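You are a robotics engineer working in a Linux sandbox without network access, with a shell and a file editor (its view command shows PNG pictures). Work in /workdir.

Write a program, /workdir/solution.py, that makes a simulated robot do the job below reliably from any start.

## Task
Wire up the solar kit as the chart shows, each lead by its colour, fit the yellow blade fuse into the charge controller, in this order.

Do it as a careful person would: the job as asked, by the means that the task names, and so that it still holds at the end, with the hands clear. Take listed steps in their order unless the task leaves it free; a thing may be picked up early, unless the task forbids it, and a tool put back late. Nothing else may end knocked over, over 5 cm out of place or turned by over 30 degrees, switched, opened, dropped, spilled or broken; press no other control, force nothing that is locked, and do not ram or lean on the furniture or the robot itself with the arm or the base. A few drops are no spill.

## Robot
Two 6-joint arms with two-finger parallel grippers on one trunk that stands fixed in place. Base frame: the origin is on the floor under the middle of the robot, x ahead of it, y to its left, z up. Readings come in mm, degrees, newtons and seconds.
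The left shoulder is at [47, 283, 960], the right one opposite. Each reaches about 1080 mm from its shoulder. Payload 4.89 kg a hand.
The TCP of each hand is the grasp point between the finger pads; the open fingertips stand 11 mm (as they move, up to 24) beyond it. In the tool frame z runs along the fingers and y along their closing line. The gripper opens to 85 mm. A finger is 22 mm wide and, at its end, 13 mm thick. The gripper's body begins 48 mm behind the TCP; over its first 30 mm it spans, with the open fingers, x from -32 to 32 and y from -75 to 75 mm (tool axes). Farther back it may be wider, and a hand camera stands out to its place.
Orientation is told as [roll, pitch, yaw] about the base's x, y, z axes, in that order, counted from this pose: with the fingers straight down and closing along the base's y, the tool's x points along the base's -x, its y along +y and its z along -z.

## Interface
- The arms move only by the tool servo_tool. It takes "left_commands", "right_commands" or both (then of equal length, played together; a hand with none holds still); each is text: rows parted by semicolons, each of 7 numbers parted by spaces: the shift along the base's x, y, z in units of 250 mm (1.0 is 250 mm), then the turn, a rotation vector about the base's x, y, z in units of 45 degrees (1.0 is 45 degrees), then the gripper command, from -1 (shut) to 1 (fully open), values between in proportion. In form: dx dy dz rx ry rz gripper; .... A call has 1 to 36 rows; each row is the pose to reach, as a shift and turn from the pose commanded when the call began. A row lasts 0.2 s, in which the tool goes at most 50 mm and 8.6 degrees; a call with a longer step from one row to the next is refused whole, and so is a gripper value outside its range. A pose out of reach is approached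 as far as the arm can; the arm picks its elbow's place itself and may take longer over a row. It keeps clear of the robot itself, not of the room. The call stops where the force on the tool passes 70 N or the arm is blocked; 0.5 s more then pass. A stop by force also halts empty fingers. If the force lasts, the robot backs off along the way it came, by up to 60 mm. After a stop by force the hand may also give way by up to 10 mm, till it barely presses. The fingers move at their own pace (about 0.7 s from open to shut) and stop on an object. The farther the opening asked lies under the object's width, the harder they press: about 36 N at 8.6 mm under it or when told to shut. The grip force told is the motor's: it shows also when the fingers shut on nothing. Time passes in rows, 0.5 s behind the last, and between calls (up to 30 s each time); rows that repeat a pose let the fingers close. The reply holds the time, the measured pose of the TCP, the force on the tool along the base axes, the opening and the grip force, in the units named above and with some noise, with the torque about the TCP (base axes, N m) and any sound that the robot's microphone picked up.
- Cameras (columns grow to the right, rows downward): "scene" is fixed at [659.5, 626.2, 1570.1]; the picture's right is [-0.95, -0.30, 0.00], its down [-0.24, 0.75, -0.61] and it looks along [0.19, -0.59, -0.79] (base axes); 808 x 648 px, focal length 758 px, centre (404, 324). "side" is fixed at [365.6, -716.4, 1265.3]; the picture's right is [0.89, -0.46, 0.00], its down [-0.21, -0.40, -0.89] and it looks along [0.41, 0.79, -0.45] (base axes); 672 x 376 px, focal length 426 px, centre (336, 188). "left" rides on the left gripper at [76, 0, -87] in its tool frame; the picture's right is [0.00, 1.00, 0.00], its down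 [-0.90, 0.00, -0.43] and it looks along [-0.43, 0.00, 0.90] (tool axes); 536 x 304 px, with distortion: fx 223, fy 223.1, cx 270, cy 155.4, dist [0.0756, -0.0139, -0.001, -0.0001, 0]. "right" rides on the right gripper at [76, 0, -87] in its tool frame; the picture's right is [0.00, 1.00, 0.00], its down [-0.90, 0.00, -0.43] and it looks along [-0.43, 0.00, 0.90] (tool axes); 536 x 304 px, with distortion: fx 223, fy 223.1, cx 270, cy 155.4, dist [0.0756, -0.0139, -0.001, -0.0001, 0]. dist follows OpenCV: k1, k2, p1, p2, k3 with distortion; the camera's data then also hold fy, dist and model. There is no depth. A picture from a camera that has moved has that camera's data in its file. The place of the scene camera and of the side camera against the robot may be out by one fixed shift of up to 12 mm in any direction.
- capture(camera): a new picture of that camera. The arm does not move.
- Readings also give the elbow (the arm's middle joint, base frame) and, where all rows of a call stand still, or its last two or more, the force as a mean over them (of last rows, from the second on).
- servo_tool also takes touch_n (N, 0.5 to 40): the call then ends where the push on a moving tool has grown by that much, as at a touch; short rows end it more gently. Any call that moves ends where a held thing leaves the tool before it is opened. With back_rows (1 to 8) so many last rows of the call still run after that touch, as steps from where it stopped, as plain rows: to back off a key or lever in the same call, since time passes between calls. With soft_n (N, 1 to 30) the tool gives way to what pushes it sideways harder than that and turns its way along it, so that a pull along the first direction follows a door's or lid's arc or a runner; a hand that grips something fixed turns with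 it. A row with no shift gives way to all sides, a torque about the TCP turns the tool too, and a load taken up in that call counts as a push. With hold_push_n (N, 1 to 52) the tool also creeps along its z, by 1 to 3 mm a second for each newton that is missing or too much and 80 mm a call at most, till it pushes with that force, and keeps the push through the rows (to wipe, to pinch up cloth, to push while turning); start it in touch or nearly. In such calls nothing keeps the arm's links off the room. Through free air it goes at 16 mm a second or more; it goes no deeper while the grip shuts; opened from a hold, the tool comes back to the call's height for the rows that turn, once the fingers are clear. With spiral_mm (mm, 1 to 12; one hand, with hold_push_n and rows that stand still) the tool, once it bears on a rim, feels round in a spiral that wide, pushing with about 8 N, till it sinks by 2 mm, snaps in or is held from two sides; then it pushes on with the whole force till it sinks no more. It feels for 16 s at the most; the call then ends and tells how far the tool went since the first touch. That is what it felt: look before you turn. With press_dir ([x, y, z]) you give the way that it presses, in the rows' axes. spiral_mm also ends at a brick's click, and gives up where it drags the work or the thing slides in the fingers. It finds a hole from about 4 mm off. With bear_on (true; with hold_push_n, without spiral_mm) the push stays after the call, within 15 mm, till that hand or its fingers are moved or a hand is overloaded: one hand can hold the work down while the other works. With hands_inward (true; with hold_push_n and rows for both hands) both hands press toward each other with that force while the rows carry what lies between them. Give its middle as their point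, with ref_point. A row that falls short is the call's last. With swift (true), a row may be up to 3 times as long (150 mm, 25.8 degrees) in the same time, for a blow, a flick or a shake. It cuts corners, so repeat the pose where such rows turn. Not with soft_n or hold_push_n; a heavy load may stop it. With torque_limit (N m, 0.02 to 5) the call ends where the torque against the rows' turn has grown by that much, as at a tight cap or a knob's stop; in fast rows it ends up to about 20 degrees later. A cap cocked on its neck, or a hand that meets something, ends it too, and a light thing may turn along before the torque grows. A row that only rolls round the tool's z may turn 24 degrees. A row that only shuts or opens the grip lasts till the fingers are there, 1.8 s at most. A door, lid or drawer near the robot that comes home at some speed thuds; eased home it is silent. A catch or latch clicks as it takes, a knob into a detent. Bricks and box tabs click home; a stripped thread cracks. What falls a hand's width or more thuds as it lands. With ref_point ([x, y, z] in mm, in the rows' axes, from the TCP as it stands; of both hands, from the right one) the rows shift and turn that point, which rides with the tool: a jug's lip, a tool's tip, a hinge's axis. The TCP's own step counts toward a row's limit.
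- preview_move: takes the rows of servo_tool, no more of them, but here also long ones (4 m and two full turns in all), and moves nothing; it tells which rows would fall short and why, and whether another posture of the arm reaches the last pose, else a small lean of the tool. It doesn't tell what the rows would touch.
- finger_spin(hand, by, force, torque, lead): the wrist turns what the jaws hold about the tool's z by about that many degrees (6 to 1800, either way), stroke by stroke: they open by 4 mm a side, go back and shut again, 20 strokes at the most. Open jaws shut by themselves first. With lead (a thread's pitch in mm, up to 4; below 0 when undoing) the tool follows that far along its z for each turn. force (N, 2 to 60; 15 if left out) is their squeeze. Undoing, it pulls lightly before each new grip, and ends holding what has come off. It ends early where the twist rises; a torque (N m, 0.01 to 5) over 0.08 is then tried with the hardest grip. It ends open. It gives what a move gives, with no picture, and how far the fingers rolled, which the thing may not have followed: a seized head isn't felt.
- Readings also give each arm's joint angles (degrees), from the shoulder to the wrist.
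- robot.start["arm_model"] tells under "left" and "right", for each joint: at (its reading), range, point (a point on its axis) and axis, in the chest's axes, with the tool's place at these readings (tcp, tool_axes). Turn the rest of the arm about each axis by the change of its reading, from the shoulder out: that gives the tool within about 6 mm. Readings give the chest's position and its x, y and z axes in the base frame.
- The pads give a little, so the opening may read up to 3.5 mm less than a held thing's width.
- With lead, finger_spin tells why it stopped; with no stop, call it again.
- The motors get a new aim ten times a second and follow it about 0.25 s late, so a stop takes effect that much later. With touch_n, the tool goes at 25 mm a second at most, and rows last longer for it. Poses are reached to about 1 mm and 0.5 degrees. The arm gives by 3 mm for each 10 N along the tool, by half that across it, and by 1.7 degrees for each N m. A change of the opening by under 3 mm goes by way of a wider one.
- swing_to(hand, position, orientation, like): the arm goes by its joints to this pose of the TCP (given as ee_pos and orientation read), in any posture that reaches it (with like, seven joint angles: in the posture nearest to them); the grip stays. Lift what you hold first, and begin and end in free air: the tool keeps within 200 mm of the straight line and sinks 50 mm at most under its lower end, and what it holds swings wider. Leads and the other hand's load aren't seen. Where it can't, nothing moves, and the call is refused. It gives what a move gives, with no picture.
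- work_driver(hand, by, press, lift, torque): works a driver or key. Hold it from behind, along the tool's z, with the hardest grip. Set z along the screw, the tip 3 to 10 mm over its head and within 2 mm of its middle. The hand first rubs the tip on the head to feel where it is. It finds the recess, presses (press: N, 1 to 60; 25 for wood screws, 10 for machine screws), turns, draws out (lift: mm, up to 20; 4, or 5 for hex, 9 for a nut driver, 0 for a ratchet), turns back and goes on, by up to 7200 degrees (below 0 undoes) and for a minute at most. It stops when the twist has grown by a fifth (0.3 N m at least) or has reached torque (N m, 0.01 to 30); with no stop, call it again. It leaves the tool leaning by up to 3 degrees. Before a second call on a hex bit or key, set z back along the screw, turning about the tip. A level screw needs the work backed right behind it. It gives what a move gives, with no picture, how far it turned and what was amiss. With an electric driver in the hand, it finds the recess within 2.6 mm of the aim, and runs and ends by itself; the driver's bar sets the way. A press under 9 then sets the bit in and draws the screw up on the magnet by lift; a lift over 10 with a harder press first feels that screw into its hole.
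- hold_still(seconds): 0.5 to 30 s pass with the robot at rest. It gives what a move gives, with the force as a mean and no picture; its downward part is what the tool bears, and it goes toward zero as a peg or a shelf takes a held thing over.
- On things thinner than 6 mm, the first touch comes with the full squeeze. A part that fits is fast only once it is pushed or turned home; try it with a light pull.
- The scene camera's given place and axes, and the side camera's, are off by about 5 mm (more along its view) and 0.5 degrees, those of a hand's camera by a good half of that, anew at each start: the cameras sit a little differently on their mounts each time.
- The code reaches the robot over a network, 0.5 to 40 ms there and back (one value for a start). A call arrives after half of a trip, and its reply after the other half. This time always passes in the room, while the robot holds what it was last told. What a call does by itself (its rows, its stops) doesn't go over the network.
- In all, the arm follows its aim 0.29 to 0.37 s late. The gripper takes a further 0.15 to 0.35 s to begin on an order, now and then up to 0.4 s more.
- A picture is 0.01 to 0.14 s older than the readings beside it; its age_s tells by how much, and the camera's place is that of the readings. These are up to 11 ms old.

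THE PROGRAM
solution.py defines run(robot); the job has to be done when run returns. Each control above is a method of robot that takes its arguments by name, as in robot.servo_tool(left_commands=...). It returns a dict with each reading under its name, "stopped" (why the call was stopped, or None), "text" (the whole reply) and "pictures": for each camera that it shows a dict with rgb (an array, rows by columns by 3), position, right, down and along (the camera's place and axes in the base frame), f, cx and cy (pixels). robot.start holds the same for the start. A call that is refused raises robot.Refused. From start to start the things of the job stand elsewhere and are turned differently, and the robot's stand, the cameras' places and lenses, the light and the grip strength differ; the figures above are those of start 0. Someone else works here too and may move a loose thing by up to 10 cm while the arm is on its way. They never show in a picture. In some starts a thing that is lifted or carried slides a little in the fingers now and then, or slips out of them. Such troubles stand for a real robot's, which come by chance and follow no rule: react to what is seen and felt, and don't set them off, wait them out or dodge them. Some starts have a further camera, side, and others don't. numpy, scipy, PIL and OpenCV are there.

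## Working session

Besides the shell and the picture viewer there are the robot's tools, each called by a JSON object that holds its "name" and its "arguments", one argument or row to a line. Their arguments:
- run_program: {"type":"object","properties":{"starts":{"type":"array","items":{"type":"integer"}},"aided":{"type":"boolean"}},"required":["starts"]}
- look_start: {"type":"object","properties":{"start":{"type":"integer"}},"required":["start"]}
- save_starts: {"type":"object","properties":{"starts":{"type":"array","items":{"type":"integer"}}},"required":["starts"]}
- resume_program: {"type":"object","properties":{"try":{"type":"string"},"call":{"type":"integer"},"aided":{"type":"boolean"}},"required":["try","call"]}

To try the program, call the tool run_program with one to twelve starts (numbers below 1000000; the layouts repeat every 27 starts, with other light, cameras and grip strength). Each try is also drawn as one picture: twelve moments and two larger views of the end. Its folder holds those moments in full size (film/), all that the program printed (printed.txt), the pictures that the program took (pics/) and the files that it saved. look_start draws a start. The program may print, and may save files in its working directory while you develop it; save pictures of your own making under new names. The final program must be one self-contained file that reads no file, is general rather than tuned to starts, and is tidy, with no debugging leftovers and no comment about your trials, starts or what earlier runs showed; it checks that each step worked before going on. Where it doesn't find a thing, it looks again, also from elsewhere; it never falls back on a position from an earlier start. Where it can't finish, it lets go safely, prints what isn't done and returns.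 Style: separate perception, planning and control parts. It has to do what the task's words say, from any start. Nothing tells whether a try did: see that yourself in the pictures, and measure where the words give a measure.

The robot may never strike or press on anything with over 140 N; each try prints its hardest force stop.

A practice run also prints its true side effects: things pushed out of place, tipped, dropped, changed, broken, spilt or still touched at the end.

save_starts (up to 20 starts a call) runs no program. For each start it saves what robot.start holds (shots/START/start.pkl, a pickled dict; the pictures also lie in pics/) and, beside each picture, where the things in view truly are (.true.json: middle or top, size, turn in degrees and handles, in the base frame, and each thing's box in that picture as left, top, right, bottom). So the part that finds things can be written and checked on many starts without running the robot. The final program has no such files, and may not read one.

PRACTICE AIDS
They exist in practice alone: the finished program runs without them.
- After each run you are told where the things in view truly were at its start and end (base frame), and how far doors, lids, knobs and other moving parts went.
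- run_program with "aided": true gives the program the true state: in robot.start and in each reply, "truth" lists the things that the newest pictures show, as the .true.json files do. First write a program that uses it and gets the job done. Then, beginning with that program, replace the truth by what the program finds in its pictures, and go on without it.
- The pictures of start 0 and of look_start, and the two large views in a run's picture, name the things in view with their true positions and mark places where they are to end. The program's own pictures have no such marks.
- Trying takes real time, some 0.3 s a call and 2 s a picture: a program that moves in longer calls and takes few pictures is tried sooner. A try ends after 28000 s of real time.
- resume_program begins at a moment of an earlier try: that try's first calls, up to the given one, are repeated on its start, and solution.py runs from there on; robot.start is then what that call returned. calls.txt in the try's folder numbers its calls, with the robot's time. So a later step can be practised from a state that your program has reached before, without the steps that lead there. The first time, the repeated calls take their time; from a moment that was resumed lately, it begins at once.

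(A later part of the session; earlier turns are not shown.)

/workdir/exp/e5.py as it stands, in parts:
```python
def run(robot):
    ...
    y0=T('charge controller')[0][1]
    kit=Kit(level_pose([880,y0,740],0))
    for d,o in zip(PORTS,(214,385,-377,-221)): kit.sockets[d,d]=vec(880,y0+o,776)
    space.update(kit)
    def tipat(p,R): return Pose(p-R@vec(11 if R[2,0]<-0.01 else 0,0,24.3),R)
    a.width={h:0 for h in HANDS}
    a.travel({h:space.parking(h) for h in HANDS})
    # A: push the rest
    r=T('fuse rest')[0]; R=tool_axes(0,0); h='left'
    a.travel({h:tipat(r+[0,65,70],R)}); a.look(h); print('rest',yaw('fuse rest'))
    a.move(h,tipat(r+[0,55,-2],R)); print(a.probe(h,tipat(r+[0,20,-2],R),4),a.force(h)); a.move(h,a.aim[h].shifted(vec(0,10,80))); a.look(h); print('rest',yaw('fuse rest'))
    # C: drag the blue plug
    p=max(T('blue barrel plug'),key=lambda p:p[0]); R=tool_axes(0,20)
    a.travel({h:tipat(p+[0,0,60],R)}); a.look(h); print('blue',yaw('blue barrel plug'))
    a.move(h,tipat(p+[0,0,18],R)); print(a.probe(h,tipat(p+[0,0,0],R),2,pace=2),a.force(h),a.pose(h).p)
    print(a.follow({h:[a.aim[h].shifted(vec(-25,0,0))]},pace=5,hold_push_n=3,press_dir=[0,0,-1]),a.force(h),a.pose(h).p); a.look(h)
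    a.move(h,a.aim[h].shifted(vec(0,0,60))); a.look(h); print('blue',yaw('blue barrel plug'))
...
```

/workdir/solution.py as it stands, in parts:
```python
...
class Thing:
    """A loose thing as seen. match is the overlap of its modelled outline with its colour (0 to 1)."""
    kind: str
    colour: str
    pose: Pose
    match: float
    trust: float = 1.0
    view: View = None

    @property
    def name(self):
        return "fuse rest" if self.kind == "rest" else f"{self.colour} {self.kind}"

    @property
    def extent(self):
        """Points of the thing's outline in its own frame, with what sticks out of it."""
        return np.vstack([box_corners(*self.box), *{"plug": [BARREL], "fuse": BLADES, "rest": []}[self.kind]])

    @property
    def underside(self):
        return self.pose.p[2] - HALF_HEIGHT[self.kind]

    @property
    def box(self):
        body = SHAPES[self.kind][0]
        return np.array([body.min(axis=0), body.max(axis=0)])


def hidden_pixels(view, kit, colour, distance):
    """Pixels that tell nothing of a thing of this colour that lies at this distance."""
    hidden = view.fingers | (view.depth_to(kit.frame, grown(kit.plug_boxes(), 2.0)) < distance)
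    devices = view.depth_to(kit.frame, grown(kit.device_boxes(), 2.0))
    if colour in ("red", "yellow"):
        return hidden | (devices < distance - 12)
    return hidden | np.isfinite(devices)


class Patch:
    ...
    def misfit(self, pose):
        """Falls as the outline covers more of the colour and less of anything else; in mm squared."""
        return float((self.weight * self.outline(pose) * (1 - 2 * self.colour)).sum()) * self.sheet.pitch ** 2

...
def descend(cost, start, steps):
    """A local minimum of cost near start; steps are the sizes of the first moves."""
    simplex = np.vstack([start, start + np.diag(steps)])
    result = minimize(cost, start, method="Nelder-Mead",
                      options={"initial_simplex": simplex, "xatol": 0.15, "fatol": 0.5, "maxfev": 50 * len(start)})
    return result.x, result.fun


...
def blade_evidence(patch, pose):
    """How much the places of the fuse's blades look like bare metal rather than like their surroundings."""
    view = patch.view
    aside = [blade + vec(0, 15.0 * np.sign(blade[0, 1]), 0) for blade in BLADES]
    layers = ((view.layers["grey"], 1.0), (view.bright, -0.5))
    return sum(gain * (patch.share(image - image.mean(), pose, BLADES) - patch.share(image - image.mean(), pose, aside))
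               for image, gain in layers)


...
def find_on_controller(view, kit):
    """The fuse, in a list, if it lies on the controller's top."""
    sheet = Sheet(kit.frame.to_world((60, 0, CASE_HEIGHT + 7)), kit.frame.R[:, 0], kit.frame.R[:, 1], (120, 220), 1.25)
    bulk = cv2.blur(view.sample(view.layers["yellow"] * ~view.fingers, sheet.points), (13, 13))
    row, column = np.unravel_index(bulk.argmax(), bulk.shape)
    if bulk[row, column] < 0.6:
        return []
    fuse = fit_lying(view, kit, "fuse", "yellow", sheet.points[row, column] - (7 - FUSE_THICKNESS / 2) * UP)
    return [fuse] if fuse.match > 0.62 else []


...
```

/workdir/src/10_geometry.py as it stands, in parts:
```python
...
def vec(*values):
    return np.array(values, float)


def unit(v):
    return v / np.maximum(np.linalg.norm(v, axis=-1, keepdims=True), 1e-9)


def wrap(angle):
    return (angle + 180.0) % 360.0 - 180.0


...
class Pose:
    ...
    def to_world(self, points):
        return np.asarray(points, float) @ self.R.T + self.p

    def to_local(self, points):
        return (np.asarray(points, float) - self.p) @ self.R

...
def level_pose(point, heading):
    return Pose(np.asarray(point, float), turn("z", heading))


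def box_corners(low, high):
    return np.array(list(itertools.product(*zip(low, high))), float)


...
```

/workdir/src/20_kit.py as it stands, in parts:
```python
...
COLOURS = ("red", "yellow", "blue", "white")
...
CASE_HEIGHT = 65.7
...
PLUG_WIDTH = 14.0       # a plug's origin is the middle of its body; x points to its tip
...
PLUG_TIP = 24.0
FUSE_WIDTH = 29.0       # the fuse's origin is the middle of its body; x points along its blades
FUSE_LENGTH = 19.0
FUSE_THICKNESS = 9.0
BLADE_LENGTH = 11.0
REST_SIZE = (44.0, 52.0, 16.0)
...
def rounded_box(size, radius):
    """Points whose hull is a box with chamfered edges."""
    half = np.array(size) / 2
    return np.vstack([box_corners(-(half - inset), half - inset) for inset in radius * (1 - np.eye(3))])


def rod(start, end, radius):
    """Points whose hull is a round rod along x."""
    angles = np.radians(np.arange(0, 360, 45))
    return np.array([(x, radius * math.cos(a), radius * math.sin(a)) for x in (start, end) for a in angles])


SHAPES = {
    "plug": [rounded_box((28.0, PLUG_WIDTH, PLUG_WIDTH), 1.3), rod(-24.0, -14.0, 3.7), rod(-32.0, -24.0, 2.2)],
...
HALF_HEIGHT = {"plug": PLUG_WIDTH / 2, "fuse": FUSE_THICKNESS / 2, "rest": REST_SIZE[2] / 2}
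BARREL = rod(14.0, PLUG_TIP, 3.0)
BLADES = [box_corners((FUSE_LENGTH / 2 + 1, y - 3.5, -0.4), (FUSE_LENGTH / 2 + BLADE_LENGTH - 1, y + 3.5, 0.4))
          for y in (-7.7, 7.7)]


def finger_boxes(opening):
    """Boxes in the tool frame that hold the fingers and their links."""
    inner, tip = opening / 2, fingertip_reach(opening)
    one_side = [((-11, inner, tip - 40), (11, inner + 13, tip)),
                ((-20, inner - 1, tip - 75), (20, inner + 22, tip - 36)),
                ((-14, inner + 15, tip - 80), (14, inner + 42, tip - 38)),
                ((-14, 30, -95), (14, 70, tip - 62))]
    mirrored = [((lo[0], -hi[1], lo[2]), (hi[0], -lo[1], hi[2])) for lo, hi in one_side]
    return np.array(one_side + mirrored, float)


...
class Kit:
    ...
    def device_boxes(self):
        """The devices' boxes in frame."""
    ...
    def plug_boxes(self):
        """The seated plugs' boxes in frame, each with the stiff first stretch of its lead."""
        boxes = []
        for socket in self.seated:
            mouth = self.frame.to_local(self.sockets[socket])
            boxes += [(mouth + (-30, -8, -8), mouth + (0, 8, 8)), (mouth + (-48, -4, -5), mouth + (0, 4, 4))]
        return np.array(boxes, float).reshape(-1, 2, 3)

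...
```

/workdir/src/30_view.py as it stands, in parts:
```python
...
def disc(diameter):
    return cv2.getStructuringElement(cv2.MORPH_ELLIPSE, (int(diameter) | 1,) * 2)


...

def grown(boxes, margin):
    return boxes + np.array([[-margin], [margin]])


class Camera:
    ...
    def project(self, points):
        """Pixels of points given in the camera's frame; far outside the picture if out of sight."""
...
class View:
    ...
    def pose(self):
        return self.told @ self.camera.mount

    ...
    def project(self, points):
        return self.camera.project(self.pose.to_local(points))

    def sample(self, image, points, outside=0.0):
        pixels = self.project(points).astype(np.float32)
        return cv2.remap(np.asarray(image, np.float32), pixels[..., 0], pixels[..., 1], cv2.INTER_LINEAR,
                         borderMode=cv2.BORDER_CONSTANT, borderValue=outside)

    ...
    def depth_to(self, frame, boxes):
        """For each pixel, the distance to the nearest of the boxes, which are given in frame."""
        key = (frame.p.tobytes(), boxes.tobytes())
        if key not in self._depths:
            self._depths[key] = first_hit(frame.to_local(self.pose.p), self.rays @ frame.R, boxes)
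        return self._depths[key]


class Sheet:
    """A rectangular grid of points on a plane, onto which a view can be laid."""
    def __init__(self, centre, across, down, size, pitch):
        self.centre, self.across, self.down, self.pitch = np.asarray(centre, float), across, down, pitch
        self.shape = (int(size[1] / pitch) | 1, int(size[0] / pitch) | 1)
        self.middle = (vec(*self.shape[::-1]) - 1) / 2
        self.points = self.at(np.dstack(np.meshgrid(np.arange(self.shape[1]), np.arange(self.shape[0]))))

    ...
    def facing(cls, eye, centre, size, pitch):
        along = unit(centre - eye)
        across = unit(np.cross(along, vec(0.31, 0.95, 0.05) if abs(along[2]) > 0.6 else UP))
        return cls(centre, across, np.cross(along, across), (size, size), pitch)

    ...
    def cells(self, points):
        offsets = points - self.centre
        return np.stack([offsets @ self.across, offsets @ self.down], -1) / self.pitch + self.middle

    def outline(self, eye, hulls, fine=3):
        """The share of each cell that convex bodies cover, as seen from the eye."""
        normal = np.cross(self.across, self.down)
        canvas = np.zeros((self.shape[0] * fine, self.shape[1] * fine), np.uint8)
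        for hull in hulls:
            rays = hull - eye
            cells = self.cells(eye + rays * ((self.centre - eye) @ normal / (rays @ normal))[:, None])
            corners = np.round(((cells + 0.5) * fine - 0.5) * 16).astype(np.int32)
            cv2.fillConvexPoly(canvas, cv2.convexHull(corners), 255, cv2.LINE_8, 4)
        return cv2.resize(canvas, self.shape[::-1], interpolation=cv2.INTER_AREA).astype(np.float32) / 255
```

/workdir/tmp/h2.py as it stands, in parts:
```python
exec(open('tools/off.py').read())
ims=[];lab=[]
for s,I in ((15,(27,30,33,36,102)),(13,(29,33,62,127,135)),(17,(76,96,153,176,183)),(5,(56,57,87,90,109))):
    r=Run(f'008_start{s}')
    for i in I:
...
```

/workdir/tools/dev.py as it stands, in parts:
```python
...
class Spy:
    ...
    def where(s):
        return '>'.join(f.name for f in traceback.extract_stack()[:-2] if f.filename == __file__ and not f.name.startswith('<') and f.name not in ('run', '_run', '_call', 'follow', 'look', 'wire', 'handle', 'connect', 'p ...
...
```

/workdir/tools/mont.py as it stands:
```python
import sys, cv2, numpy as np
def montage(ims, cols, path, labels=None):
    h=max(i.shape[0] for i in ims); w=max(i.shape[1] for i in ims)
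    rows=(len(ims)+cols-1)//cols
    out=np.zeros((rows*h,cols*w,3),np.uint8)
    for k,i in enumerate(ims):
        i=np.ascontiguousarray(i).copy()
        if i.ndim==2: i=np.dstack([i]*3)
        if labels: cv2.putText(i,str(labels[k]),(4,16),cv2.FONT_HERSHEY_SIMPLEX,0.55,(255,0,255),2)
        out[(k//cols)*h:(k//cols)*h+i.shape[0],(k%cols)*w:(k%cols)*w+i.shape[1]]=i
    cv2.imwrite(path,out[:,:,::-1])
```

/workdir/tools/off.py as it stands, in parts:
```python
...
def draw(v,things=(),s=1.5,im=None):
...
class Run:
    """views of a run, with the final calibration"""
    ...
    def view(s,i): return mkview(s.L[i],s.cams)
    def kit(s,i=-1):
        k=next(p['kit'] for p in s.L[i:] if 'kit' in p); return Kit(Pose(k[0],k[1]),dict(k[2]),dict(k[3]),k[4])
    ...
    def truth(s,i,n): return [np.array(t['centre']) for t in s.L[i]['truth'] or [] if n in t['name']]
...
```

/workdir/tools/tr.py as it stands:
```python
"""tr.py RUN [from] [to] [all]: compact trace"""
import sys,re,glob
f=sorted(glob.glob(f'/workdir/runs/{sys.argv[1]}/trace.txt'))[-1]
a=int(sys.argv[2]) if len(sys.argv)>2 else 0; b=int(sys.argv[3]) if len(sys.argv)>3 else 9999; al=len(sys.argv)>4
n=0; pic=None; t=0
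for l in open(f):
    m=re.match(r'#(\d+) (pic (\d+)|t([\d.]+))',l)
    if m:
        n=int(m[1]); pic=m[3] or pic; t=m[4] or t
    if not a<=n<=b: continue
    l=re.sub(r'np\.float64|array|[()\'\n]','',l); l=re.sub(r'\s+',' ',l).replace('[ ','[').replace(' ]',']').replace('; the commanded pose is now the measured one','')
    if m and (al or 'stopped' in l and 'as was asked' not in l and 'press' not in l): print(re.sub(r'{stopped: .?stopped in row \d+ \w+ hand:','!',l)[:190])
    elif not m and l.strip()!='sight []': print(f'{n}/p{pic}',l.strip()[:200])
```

View /workdir/tmp/a.png

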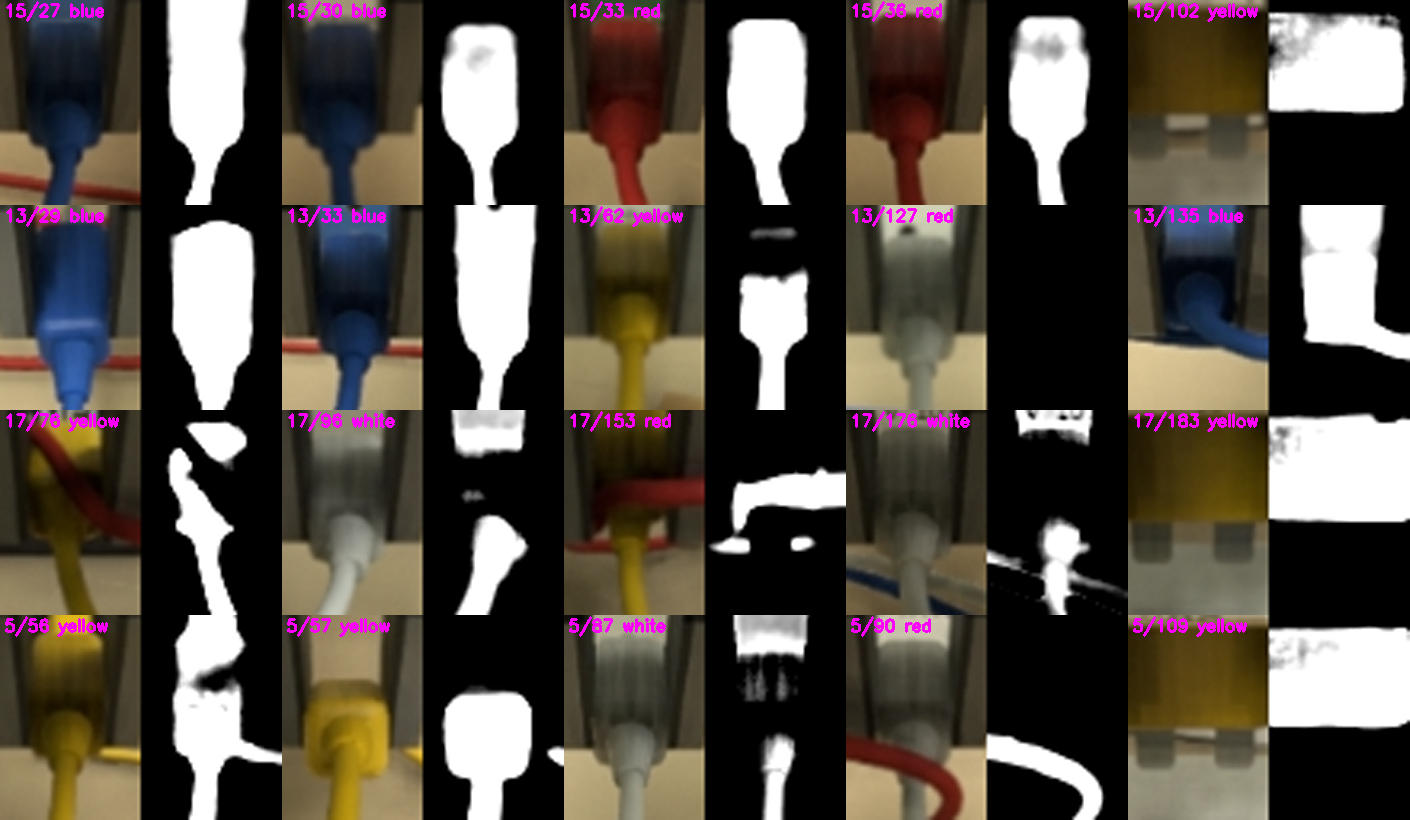

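```bash
cd /workdir && python3 tools/tr.py 008_start13 560 999 all | cut -c1-170 | tail -22 | head -18; cat > tmp/t.py <<'E'
exec(open('tools/off.py').read())
r=Run('008_start13'); k=r.kit(20)
ims=[]
for i in (0,1):
    v=r.view(i); sh=Sheet(vec(900,0,740),vec(0,-1,0),vec(-1,0,0),(2200,900),3.0)
    ims.append(np.dstack([v.sample(v.rgb[...,c],sh.points) for c in range(3)]).astype('u1'))
for im in ims:
    for y in range(-1000,1001,200): cv2.putText(im,str(y),(int(367-y/3)-10,295),0,0.35,(255,0,255),1); im[280:285,int(367-y/3)]=(255,0,255)
montage(ims,2,'tmp/a.png',['l','r'])
E
python3 tmp/t.py
```

```text
570/p144 touch at [-6.4 0.8 -0.]
#571 t1424.2 plug_in>_push_home>press R [857.0, 74.9, 789.8] [0, -12, 0] F [-2.1, 1.9, 0.3] o 14.1 g28 ! it sank and bears again, or is held from two sides, the right too
571/p144 spiral to [-0.5 0.6 -4.3]
#572 t1426.5 plug_in>_push_home>press R [861.9, 75.2, 790.5] [0, -10, 0] F [-28.5, -5.0, 4.5] o 14.1 g28 {heard: snap}
572/p144 press to [4.4 0.9 -3.6]
#573 t1428.8 plug_in>let_go>grip R [862.2, 75.7, 789.8] [0, -10, 0] F [-0.3, -0.4, 0.3] o 28.0 g0 
#574 t1430.5 plug_in>let_go>move R [859.5, 74.2, 843.9] [0, -12, 0] F [-0.3, 0.3, 0.3] o 28.0 g0 
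574/p144 SETBACK there is no clear way for the hand
574/p144 Traceback most recent call last:
574/p144 File "solution.py", line 1863, in run
574/p144 try: _runSPY[0]
574/p144 ~~~~^^^^^^^^
574/p144 File "solution.py", line 1824, in run
574/p144 job.withdraw
574/p144 ~~~~~~~~~~~~^^
574/p144 File "solution.py", line 1811, in withdraw
574/p144 self.arms.travel{hand: self.arms.space.parkinghand for hand in HANDS}
574/p144 ~~~~~~~~~~~~~~~~^^^^^^^^^^^^^^^^^^^^^^^^^^^^^^^^^^^^^^^^^^^^^^^^^^^^^^^^^
```

View /workdir/tmp/a.png

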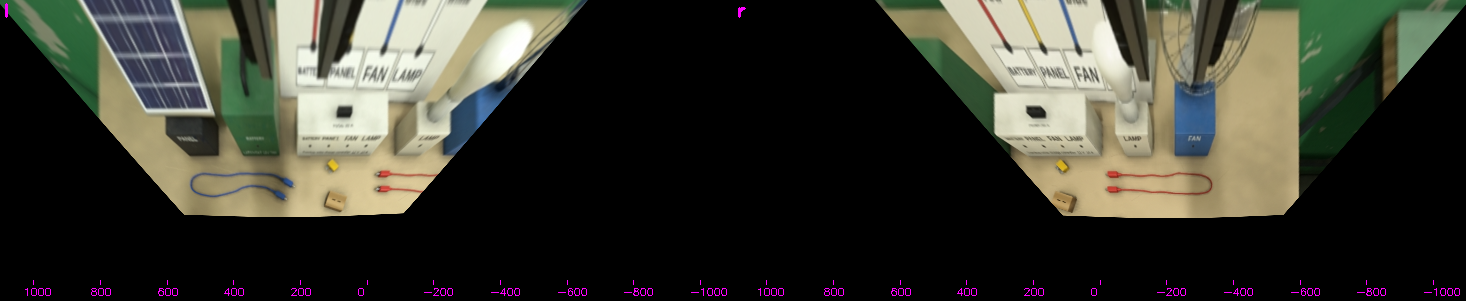

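```bash
cd /workdir && python3 - <<'E'
import re
p='src/20_kit.py'; s=open(p).read()
a=s.index('SHAPES = {'); b=s.index('def finger_boxes')
s=s[:a]+'''BARREL = rod(14.0, PLUG_TIP, 3.0)
BLADES = [box_corners((FUSE_LENGTH / 2 + 1, y - 3.5, -0.4), (FUSE_LENGTH / 2 + BLADE_LENGTH - 1, y + 3.5, 0.4))
          for y in (-7.7, 7.7)]
# The coloured parts of each kind of thing, its body first. A "lead" is a finger's width of cable.
SHAPES = {
    "plug": [rounded_box((28.0, PLUG_WIDTH, PLUG_WIDTH), 1.3), rod(-24.0, -14.0, 3.7), rod(-32.0, -24.0, 2.2)],
    "fuse": [rounded_box((FUSE_LENGTH, FUSE_WIDTH, FUSE_THICKNESS), 0.2)],
    "rest": [rounded_box(REST_SIZE, 1.0)],
    "lead": [rod(-11.0, 11.0, 2.0)],
}
METAL_PARTS = {"plug": [BARREL], "fuse": BLADES, "rest": [], "lead": []}
HALF_HEIGHT = {kind: hulls[0][:, 2].max() for kind, hulls in SHAPES.items()}


'''+s[b:]
open(p,'w').write(s)
E
cat > src/34_find_things.py <<'E'


# --- The loose things -----------------------------------------------------------------

@dataclass
class Thing:
    """A loose thing as seen. match is the overlap of its modelled outline with its colour (0 to 1)."""
    kind: str
    colour: str
    pose: Pose
    match: float = 1.0
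    trust: float = 1.0      # grows as the view is nearer, steeper and less obstructed
    view: View = None

    @property
    def name(self):
        return "fuse rest" if self.kind == "rest" else f"{self.colour} {self.kind}"

    @property
    def hulls(self):
        return [self.pose.to_world(hull) for hull in SHAPES[self.kind]]

    @property
    def size(self):
        return np.ptp(SHAPES[self.kind][0], axis=0)

    @property
    def extent(self):
        """Points of the thing's outline in its own frame, with what sticks out of it."""
        return np.vstack([box_corners(-self.size / 2, self.size / 2), *METAL_PARTS[self.kind]])

    @property
    def underside(self):
        return self.pose.p[2] - HALF_HEIGHT[self.kind]

    @property
    def merit(self):
        return (self.match - 0.6) * min(self.trust, 1.0)

    def distance(self, point):
        return float(np.linalg.norm((self.pose.p - point)[:2]))


def hidden_pixels(view, kit, colour, distance):
    """Pixels that tell nothing of a thing of this colour that lies at this distance."""
    hidden = view.fingers | (view.depth_to(kit.frame, grown(kit.plug_boxes(), 2.0)) < distance)
    devices = view.depth_to(kit.frame, grown(kit.device_boxes(), 2.0))
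    if colour in ("red", "yellow"):
        return hidden | (devices < distance - 12)
    return hidden | np.isfinite(devices)


def descend(cost, start, steps):
    """A local minimum of cost near start; steps are the sizes of the first moves."""
    simplex = np.vstack([start, start + np.diag(steps)])
    result = minimize(cost, start, method="Nelder-Mead",
                      options={"initial_simplex": simplex, "xatol": 0.15, "fatol": 0.5, "maxfev": 50 * len(start)})
    return result.x, result.fun


class Patch:
    """The surroundings of a point in one view, to which outlines of things of one colour are fitted."""

    def __init__(self, view, kit, colour, centre):
        self.view, self.colour, self.eye = view, colour, view.pose.p
        distance = float(np.linalg.norm(centre - self.eye))
        self.sheet = Sheet.facing(self.eye, centre, 120, max(0.8, distance / 240))
        self.own = self.sample(view.layers[colour])
        others = self.sample(np.max([view.layers[other] for other in COLOURS if other != colour], axis=0))
        self.known = 1 - view.sample(hidden_pixels(view, kit, colour, distance), self.sheet.points, 1.0)
        self.weight = self.known * (1 - 0.9 * others)
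        self.bare = self.sample(view.bare)
        self.no_metal = cv2.blur(np.maximum(self.bare, self.own * self.known * (colour != "white")), (3, 3))
        self.leave_out([])

    def sample(self, image):
        return self.view.sample(image, self.sheet.points)

    def outline(self, hulls):
        return self.sheet.outline(self.eye, hulls)

    def leave_out(self, neighbours):
        """From now on, the colour that these things explain counts for nothing."""
        self.taken = self.outline([hull for thing in neighbours for hull in thing.hulls])
        self.costs = self.weight * (1 - 2 * self.own) * (1 - self.taken) + 0.1 * self.taken

    def misfit(self, thing):
        """Falls as the outline covers more of the colour and less of anything else; in mm squared."""
        misfit = float((self.costs * self.outline(thing.hulls)).sum()) * self.sheet.pitch ** 2
        if thing.kind == "plug":
            barrel = self.sheet.cells_seen(self.eye, thing.pose.to_world([(x, 0, 1) for x in (18, 20, 22)]))
            misfit += 70 * ndimage.map_coordinates(self.no_metal, barrel.T[::-1], order=1).mean()
        return misfit

    def settle(self, thing):
        """(the thing moved and turned on its surface to where it fits best, its misfit)"""
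        def placed(values):
            return replace(thing, pose=level_pose((*values[:2], thing.pose.p[2]), values[2]))

        values, misfit = descend(lambda v: self.misfit(placed(v)), vec(*thing.pose.p[:2], thing.pose.heading),
                                 vec(2, 2, 8))
        return placed(values), misfit

    def search(self, kind, surface):
        """(the thing of this kind that fits best near the patch's middle, its misfit)"""
        height = surface + HALF_HEIGHT[kind]
        middle = on_level(self.eye, self.sheet.centre, height)
        far = np.linalg.norm(self.sheet.points - self.sheet.centre, axis=2) > 28
        starts = []
        for heading in range(0, 360 if kind == "plug" else 180, 15):
            thing = Thing(kind, self.colour, level_pose(middle, heading), view=self.view)
            scores = cv2.filter2D(self.costs, -1, self.outline(thing.hulls), borderType=cv2.BORDER_CONSTANT)
            cell = np.unravel_index(np.where(far, np.inf, scores).argmin(), scores.shape)
            starts.append(replace(thing, pose=level_pose(on_level(self.eye, self.sheet.points[cell], height), heading)))
        starts.sort(key=self.misfit)
        rival = next(other for other in starts if abs(wrap(other.pose.heading - starts[0].pose.heading)) > 40)
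        return min(self.settle(starts[0]), self.settle(rival), key=lambda fit: fit[1])

    def judged(self, thing):
        """The thing with its match and its trust."""
        outline = self.outline(thing.hulls)
        bulky = cv2.morphologyEx(self.own, cv2.MORPH_OPEN, disc(7 / self.sheet.pitch))
        ring = cv2.dilate(outline, disc(9 / self.sheet.pitch)) * (1 - outline) * self.weight * (1 - self.taken)
        seen = (outline * self.weight).sum()
        match = (outline * self.weight * self.own).sum() / max(seen + (ring * bulky).sum(), 1e-6)
        sight = thing.pose.p - self.eye
        trust = (seen / max(outline.sum(), 1e-6)) ** 2 * -unit(sight)[2] * 300 / np.linalg.norm(sight)
        return replace(thing, match=float(match), trust=float(trust))

    def blade_evidence(self, pose):
        """How much the places of the fuse's blades look like bare metal rather than like their surroundings."""
        metal = self.sample(self.view.layers["grey"] - 0.5 * self.view.light)

        def mean_over(hulls):
            outline = self.outline([pose.to_world(hull) for hull in hulls]) * self.known * (1 - self.own)
            return (outline * metal).sum() / (outline.sum() + 5.0)

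        return mean_over(BLADES) - mean_over([blade + vec(0, 15.0 * np.sign(blade[0, 1]), 0) for blade in BLADES])

    def explain(self, kinds, surface):
        """Fit things of these kinds in turn, each to the colour left over; returns (things, their total misfit)."""
        things, total = [], 0.0
        for kind in kinds:
            self.leave_out(things)
            thing, misfit = self.search(kind, surface)
            if misfit > -0.35 * thing.size[0] * thing.size[1]:
                break
            things.append(thing)
            total += misfit
        for index, thing in enumerate(things):
            self.leave_out(things[:index] + things[index + 1:])
            thing = self.settle(thing)[0] if len(things) > 1 else thing
            if thing.kind == "fuse":
                ways = [level_pose(thing.pose.p, thing.pose.heading + flip) for flip in (0, 180)]
                thing = replace(thing, pose=max(ways, key=self.blade_evidence))
            things[index] = self.judged(thing)
        return things, total


def find_things(view, kit, colour, centre, size, fuse_too=False):
    """The things of this colour on the table, within a rectangle along and across the kit's x."""
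    sheet = Sheet(vec(*centre[:2], kit.table + 7.0), kit.frame.R[:, 0], kit.frame.R[:, 1], size, 1.25)
    sight = sheet.points - view.pose.p
    distance = np.linalg.norm(sight, axis=2)
    devices = view.depth_to(kit.frame, grown(kit.device_boxes(), 2.0))
    searched = (distance < 560) & (-sight[..., 2] > 0.42 * distance)
    searched &= view.sample(np.minimum(devices, 1e4), sheet.points) > distance - 12
    searched &= cv2.blur(view.sample(view.bare, sheet.points), (49, 49)) > 0.08
    searched &= kit.frame.to_local(sheet.points)[..., 0] > kit.table_front - 4
    known = ~hidden_pixels(view, kit, colour, 0.0) & np.isinf(view.depth_to(kit.frame, grown(kit.plug_boxes(), 3.0)))
    mask = ((view.sample(view.layers[colour] * known, sheet.points) > 0.5) & searched).astype(np.uint8)
    readings = [("plug", "plug"), ("fuse", "plug")][:1 + fuse_too]
    if colour == "wood":
        mask, readings = cv2.morphologyEx(mask, cv2.MORPH_CLOSE, disc(9)), [("rest",)]
    bulk = cv2.GaussianBlur(cv2.distanceTransform(mask, cv2.DIST_L2, 5) * sheet.pitch, (0, 0), 3.0)
    things = []
    for _ in range(6):
        cell = np.unravel_index(bulk.argmax(), bulk.shape)
        if bulk[cell] < (9.0 if colour == "wood" else 2.5):
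            break
        patch = Patch(view, kit, colour, sheet.points[cell])
        found = min((patch.explain(kinds, kit.table) for kinds in readings), key=lambda reading: reading[1])[0]
        things += [thing for thing in found if thing.match > 0.66]
        for point in [sheet.points[cell]] + [thing.pose.p for thing in found if thing.distance(sheet.points[cell]) < 24]:
            cv2.circle(bulk, np.round(sheet.cells(point)).astype(int), 45 if colour == "wood" else 13, 0, -1)
    return distinct(things)


def find_on_controller(view, kit):
    """The fuse, in a list, if it lies on the controller's top."""
    sheet = Sheet(kit.frame.to_world((60, 0, CASE_HEIGHT + 7)), kit.frame.R[:, 0], kit.frame.R[:, 1], (120, 220), 1.25)
    bulk = cv2.blur(view.sample(view.layers["yellow"] * ~view.fingers, sheet.points), (13, 13))
    cell = np.unravel_index(bulk.argmax(), bulk.shape)
    if bulk[cell] < 0.6:
        return []
    found = Patch(view, kit, "yellow", sheet.points[cell]).explain(("fuse",), kit.table + CASE_HEIGHT)[0]
    return [fuse for fuse in found if fuse.match > 0.66]


def distinct(things):
    """Of sightings of one and the same thing, keep the best."""
    kept = []
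    for thing in sorted(things, key=lambda thing: -thing.merit):
        if all(other.colour != thing.colour or other.distance(thing.pose.p) > 12 for other in kept):
            kept.append(thing)
    return kept
E
python3 - <<'E'
p='/workdir/src/30_view.py'; s=open(p).read()
a=s.index('    def outline(self, eye, hulls, fine=3):')
s=s[:a]+'''    def cells_seen(self, eye, points):
        """The cells in line with the points, as seen from the eye."""
        normal, rays = self.normal, points - eye
        return self.cells(eye + rays * ((self.centre - eye) @ normal / (rays @ normal))[:, None])

    def outline(self, eye, hulls, fine=3):
        """The share of each cell that convex bodies cover, as seen from the eye."""
        canvas = np.zeros((self.shape[0] * fine, self.shape[1] * fine), np.uint8)
        for hull in hulls:
            corners = np.round(((self.cells_seen(eye, hull) + 0.5) * fine - 0.5) * 16).astype(np.int32)
            cv2.fillConvexPoly(canvas, cv2.convexHull(corners), 255, cv2.LINE_8, 4)
        return cv2.resize(canvas, self.shape[::-1], interpolation=cv2.INTER_AREA).astype(np.float32) / 255
'''
s=s.replace("        self.shape = (int(size[1]","        self.normal = np.cross(across, down)\n        self.shape = (int(size[1]")
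s=s.replace('''def grown(boxes''','''def on_level(eye, point, height):
    """Where the line of sight through the point meets a level plane."""
    return eye + (point - eye) * (height - eye[2]) / (point[2] - eye[2])


def grown(boxes''')
open(p,'w').write(s)
E
cat > tmp/ev.py <<'E'
exec(open('tools/off.py').read())
# recall of plugs in top views
import collections
from multiprocessing import Pool
def job(a):
    name,step=a; r=Run(name); out=[]; last=None
    for i,p in enumerate(r.L):
        if 'kit' not in p or not ('find>view' in p['name'] or 'close_view' in p['name'] or 'stock' in p['name']) or not p['truth']: continue
        if i%step: continue
        v=r.view(i); kit=r.kit(i)
        for c in COLOURS:
            T=[t for t in r.truth(i,c+' barrel') if t[2]<765]
            def vis(t):
                u=v.project(t); return 15<u[0]<520 and 15<u[1]<290 and not v.fingers[int(u[1])-12:int(u[1])+12,int(u[0])-12:int(u[0])+12].any() and np.linalg.norm(t-v.pose.p)<330
            t0=time.time(); F=find_things(v,kit,c,vec(*v.pose.p[:2],740)+(50,0,0),(460,700),fuse_too=(c=='yellow' and i<25)); dt=time.time()-t0
            for t in T:
                if not vis(t): continue
                d=[np.linalg.norm(f.pose.p[:2]-on_level(v.pose.p,t,747)[:2]) for f in F if f.kind=='plug']
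                out.append((name,i,c,'hit' if d and min(d)<4.5 else 'miss',t,min(d) if d else 99,dt))
            for f in F:
                if f.kind=='plug' and min([np.linalg.norm(f.pose.p[:2]-on_level(v.pose.p,t,747)[:2]) for t in T]+[99])>9: out.append((name,i,c,'false',f.pose.p,f.match,f.trust))
    return out
if __name__=='__main__':
    R=sum(Pool(2).map(job,[(n,int(sys.argv[1])) for n in sys.argv[2:]],1),[])
    pickle.dump(R,open('tmp/ev.pkl','wb'))
    print(collections.Counter((o[2],o[3]) for o in R)); print('mean err',np.mean([o[5] for o in R if o[3]=='hit']),'t',np.mean([o[6] for o in R if o[3]=='hit']))
    for kind in ('miss','false'): print(kind,' '.join('%s/%d%s%s'%(o[0][9:],o[1],o[2][0],'(%.2f,%.1f)'%o[5:7] if kind=='false' else '') for o in R if o[3]==kind))
E
time python3 tmp/ev.py 2 008_start15 008_start13 008_start17 008_start5
```

```text
Counter({('yellow', 'hit'): 76, ('white', 'hit'): 59, ('blue', 'hit'): 38, ('red', 'hit'): 22, ('white', 'false'): 10, ('white', 'miss'): 6, ('yellow', 'false'): 6, ('yellow', 'miss'): 2})
mean err 1.3759426593702972 t 1.4171814588400033
miss 15/108w 13/56w 13/56w 13/60w 13/64w 13/94w 17/154y 17/188y
false 15/80w(0.82,0.4) 15/80w(0.73,0.6) 15/120w(0.83,0.5) 15/120w(0.72,0.6) 17/90w(0.73,0.6) 17/90w(0.70,0.6) 17/110w(0.73,0.7) 17/110w(0.74,0.6) 17/110w(0.74,0.5) 17/144w(0.84,0.4) 5/40y(0.66,0.6) 5/44y(0.69,0.9) 5/48y(0.76,1.2) 5/54y(0.85,0.7) 5/122y(0.71,1.3) 5/124y(0.69,1.3)
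real	3m10.235s
user	5m26.440s
sys	0m19.198s
```

```bash
cd /workdir && cat > tmp/ev2.py <<'E'
exec(open('tools/off.py').read())
ims=[];lab=[];runs={}
for a in sys.argv[1:]:
    s,rest=a.split('/'); i=int(rest[:-1]); c=next(k for k in COLOURS if k[0]==rest[-1])
    name=s if '_' in s else f'008_start{s}'
    r=runs.setdefault(name,None) or Run(name); runs[name]=r; v=r.view(i); kit=r.kit(i)
    F=find_things(v,kit,c,vec(*v.pose.p[:2],740)+(50,0,0),(460,700),fuse_too=(c=='yellow' and i<25))
    im=draw(v,F,1.5); T=r.truth(i,c+' barrel')
    lay=cv2.resize(np.repeat((v.layers[c]*255).astype('u1')[...,None],3,2),None,fx=1.5,fy=1.5)
    bad=[f.pose.p for f in F if min([f.distance(t) for t in T]+[99])>6]+[t for t in T if t[2]<765 and min([f.distance(t) for f in F]+[99])>4.5]+[f.pose.p for f in F]+T
    u=np.clip((v.project(bad[0])*1.5).astype(int),(85,85),(804-85,456-85)); sl=(slice(u[1]-85,u[1]+85),slice(u[0]-85,u[0]+85))
    ims.append(np.hstack([im[sl][::-1,::-1],lay[sl][::-1,::-1]])); lab.append(a)
montage(ims,4,'tmp/a.png',lab)
E
python3 tmp/ev2.py 15/108w 13/56w 13/60w 13/64w 13/94w 17/154y 17/188y 15/80w 17/90w 17/110w 5/40y 5/44y 5/48y 5/54y 5/122y 15/37y
cat > tmp/pf.py <<'E'
exec(open('tools/off.py').read())
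import cProfile,pstats
r=Run('008_start15'); v=r.view(37); kit=r.kit(37)
pr=cProfile.Profile(); pr.enable(); F=find_things(v,kit,'yellow',v.pose.p,(400,560)); pr.disable()
pstats.Stats(pr).sort_stats('cumtime').print_stats(16)
E
python3 tmp/pf.py | tail -22 | cut -c1-130
```

```text
   Ordered by: cumulative time
   List reduced from 207 to 16 due to restriction <16>

   ncalls  tottime  percall  cumtime  percall filename:lineno(function)
        1    0.005    0.005    1.128    1.128 /workdir/src/34_find_things.py:160(find_things)
     10/6    0.000    0.000    0.827    0.138 {built-in method builtins.min}
        4    0.000    0.000    0.827    0.207 /workdir/src/34_find_things.py:182(<genexpr>)
        2    0.000    0.000    0.827    0.413 /workdir/src/34_find_things.py:140(explain)
        4    0.009    0.002    0.676    0.169 /workdir/src/34_find_things.py:104(search)
       12    0.000    0.000    0.446    0.037 /workdir/src/34_find_things.py:95(settle)
       12    0.000    0.000    0.444    0.037 /workdir/src/34_find_things.py:53(descend)
      739    0.014    0.000    0.409    0.001 /workdir/src/34_find_things.py:87(misfit)
      643    0.003    0.000    0.408    0.001 /workdir/src/34_find_things.py:100(<lambda>)
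      849    0.001    0.000    0.320    0.000 /workdir/src/34_find_things.py:79(outline)
      849    0.040    0.000    0.318    0.000 /workdir/src/30_view.py:166(outline)
       96    0.248    0.003    0.248    0.003 {filter2D}
        8    0.004    0.001    0.200    0.025 /workdir/src/30_view.py:129(depth_to)
```

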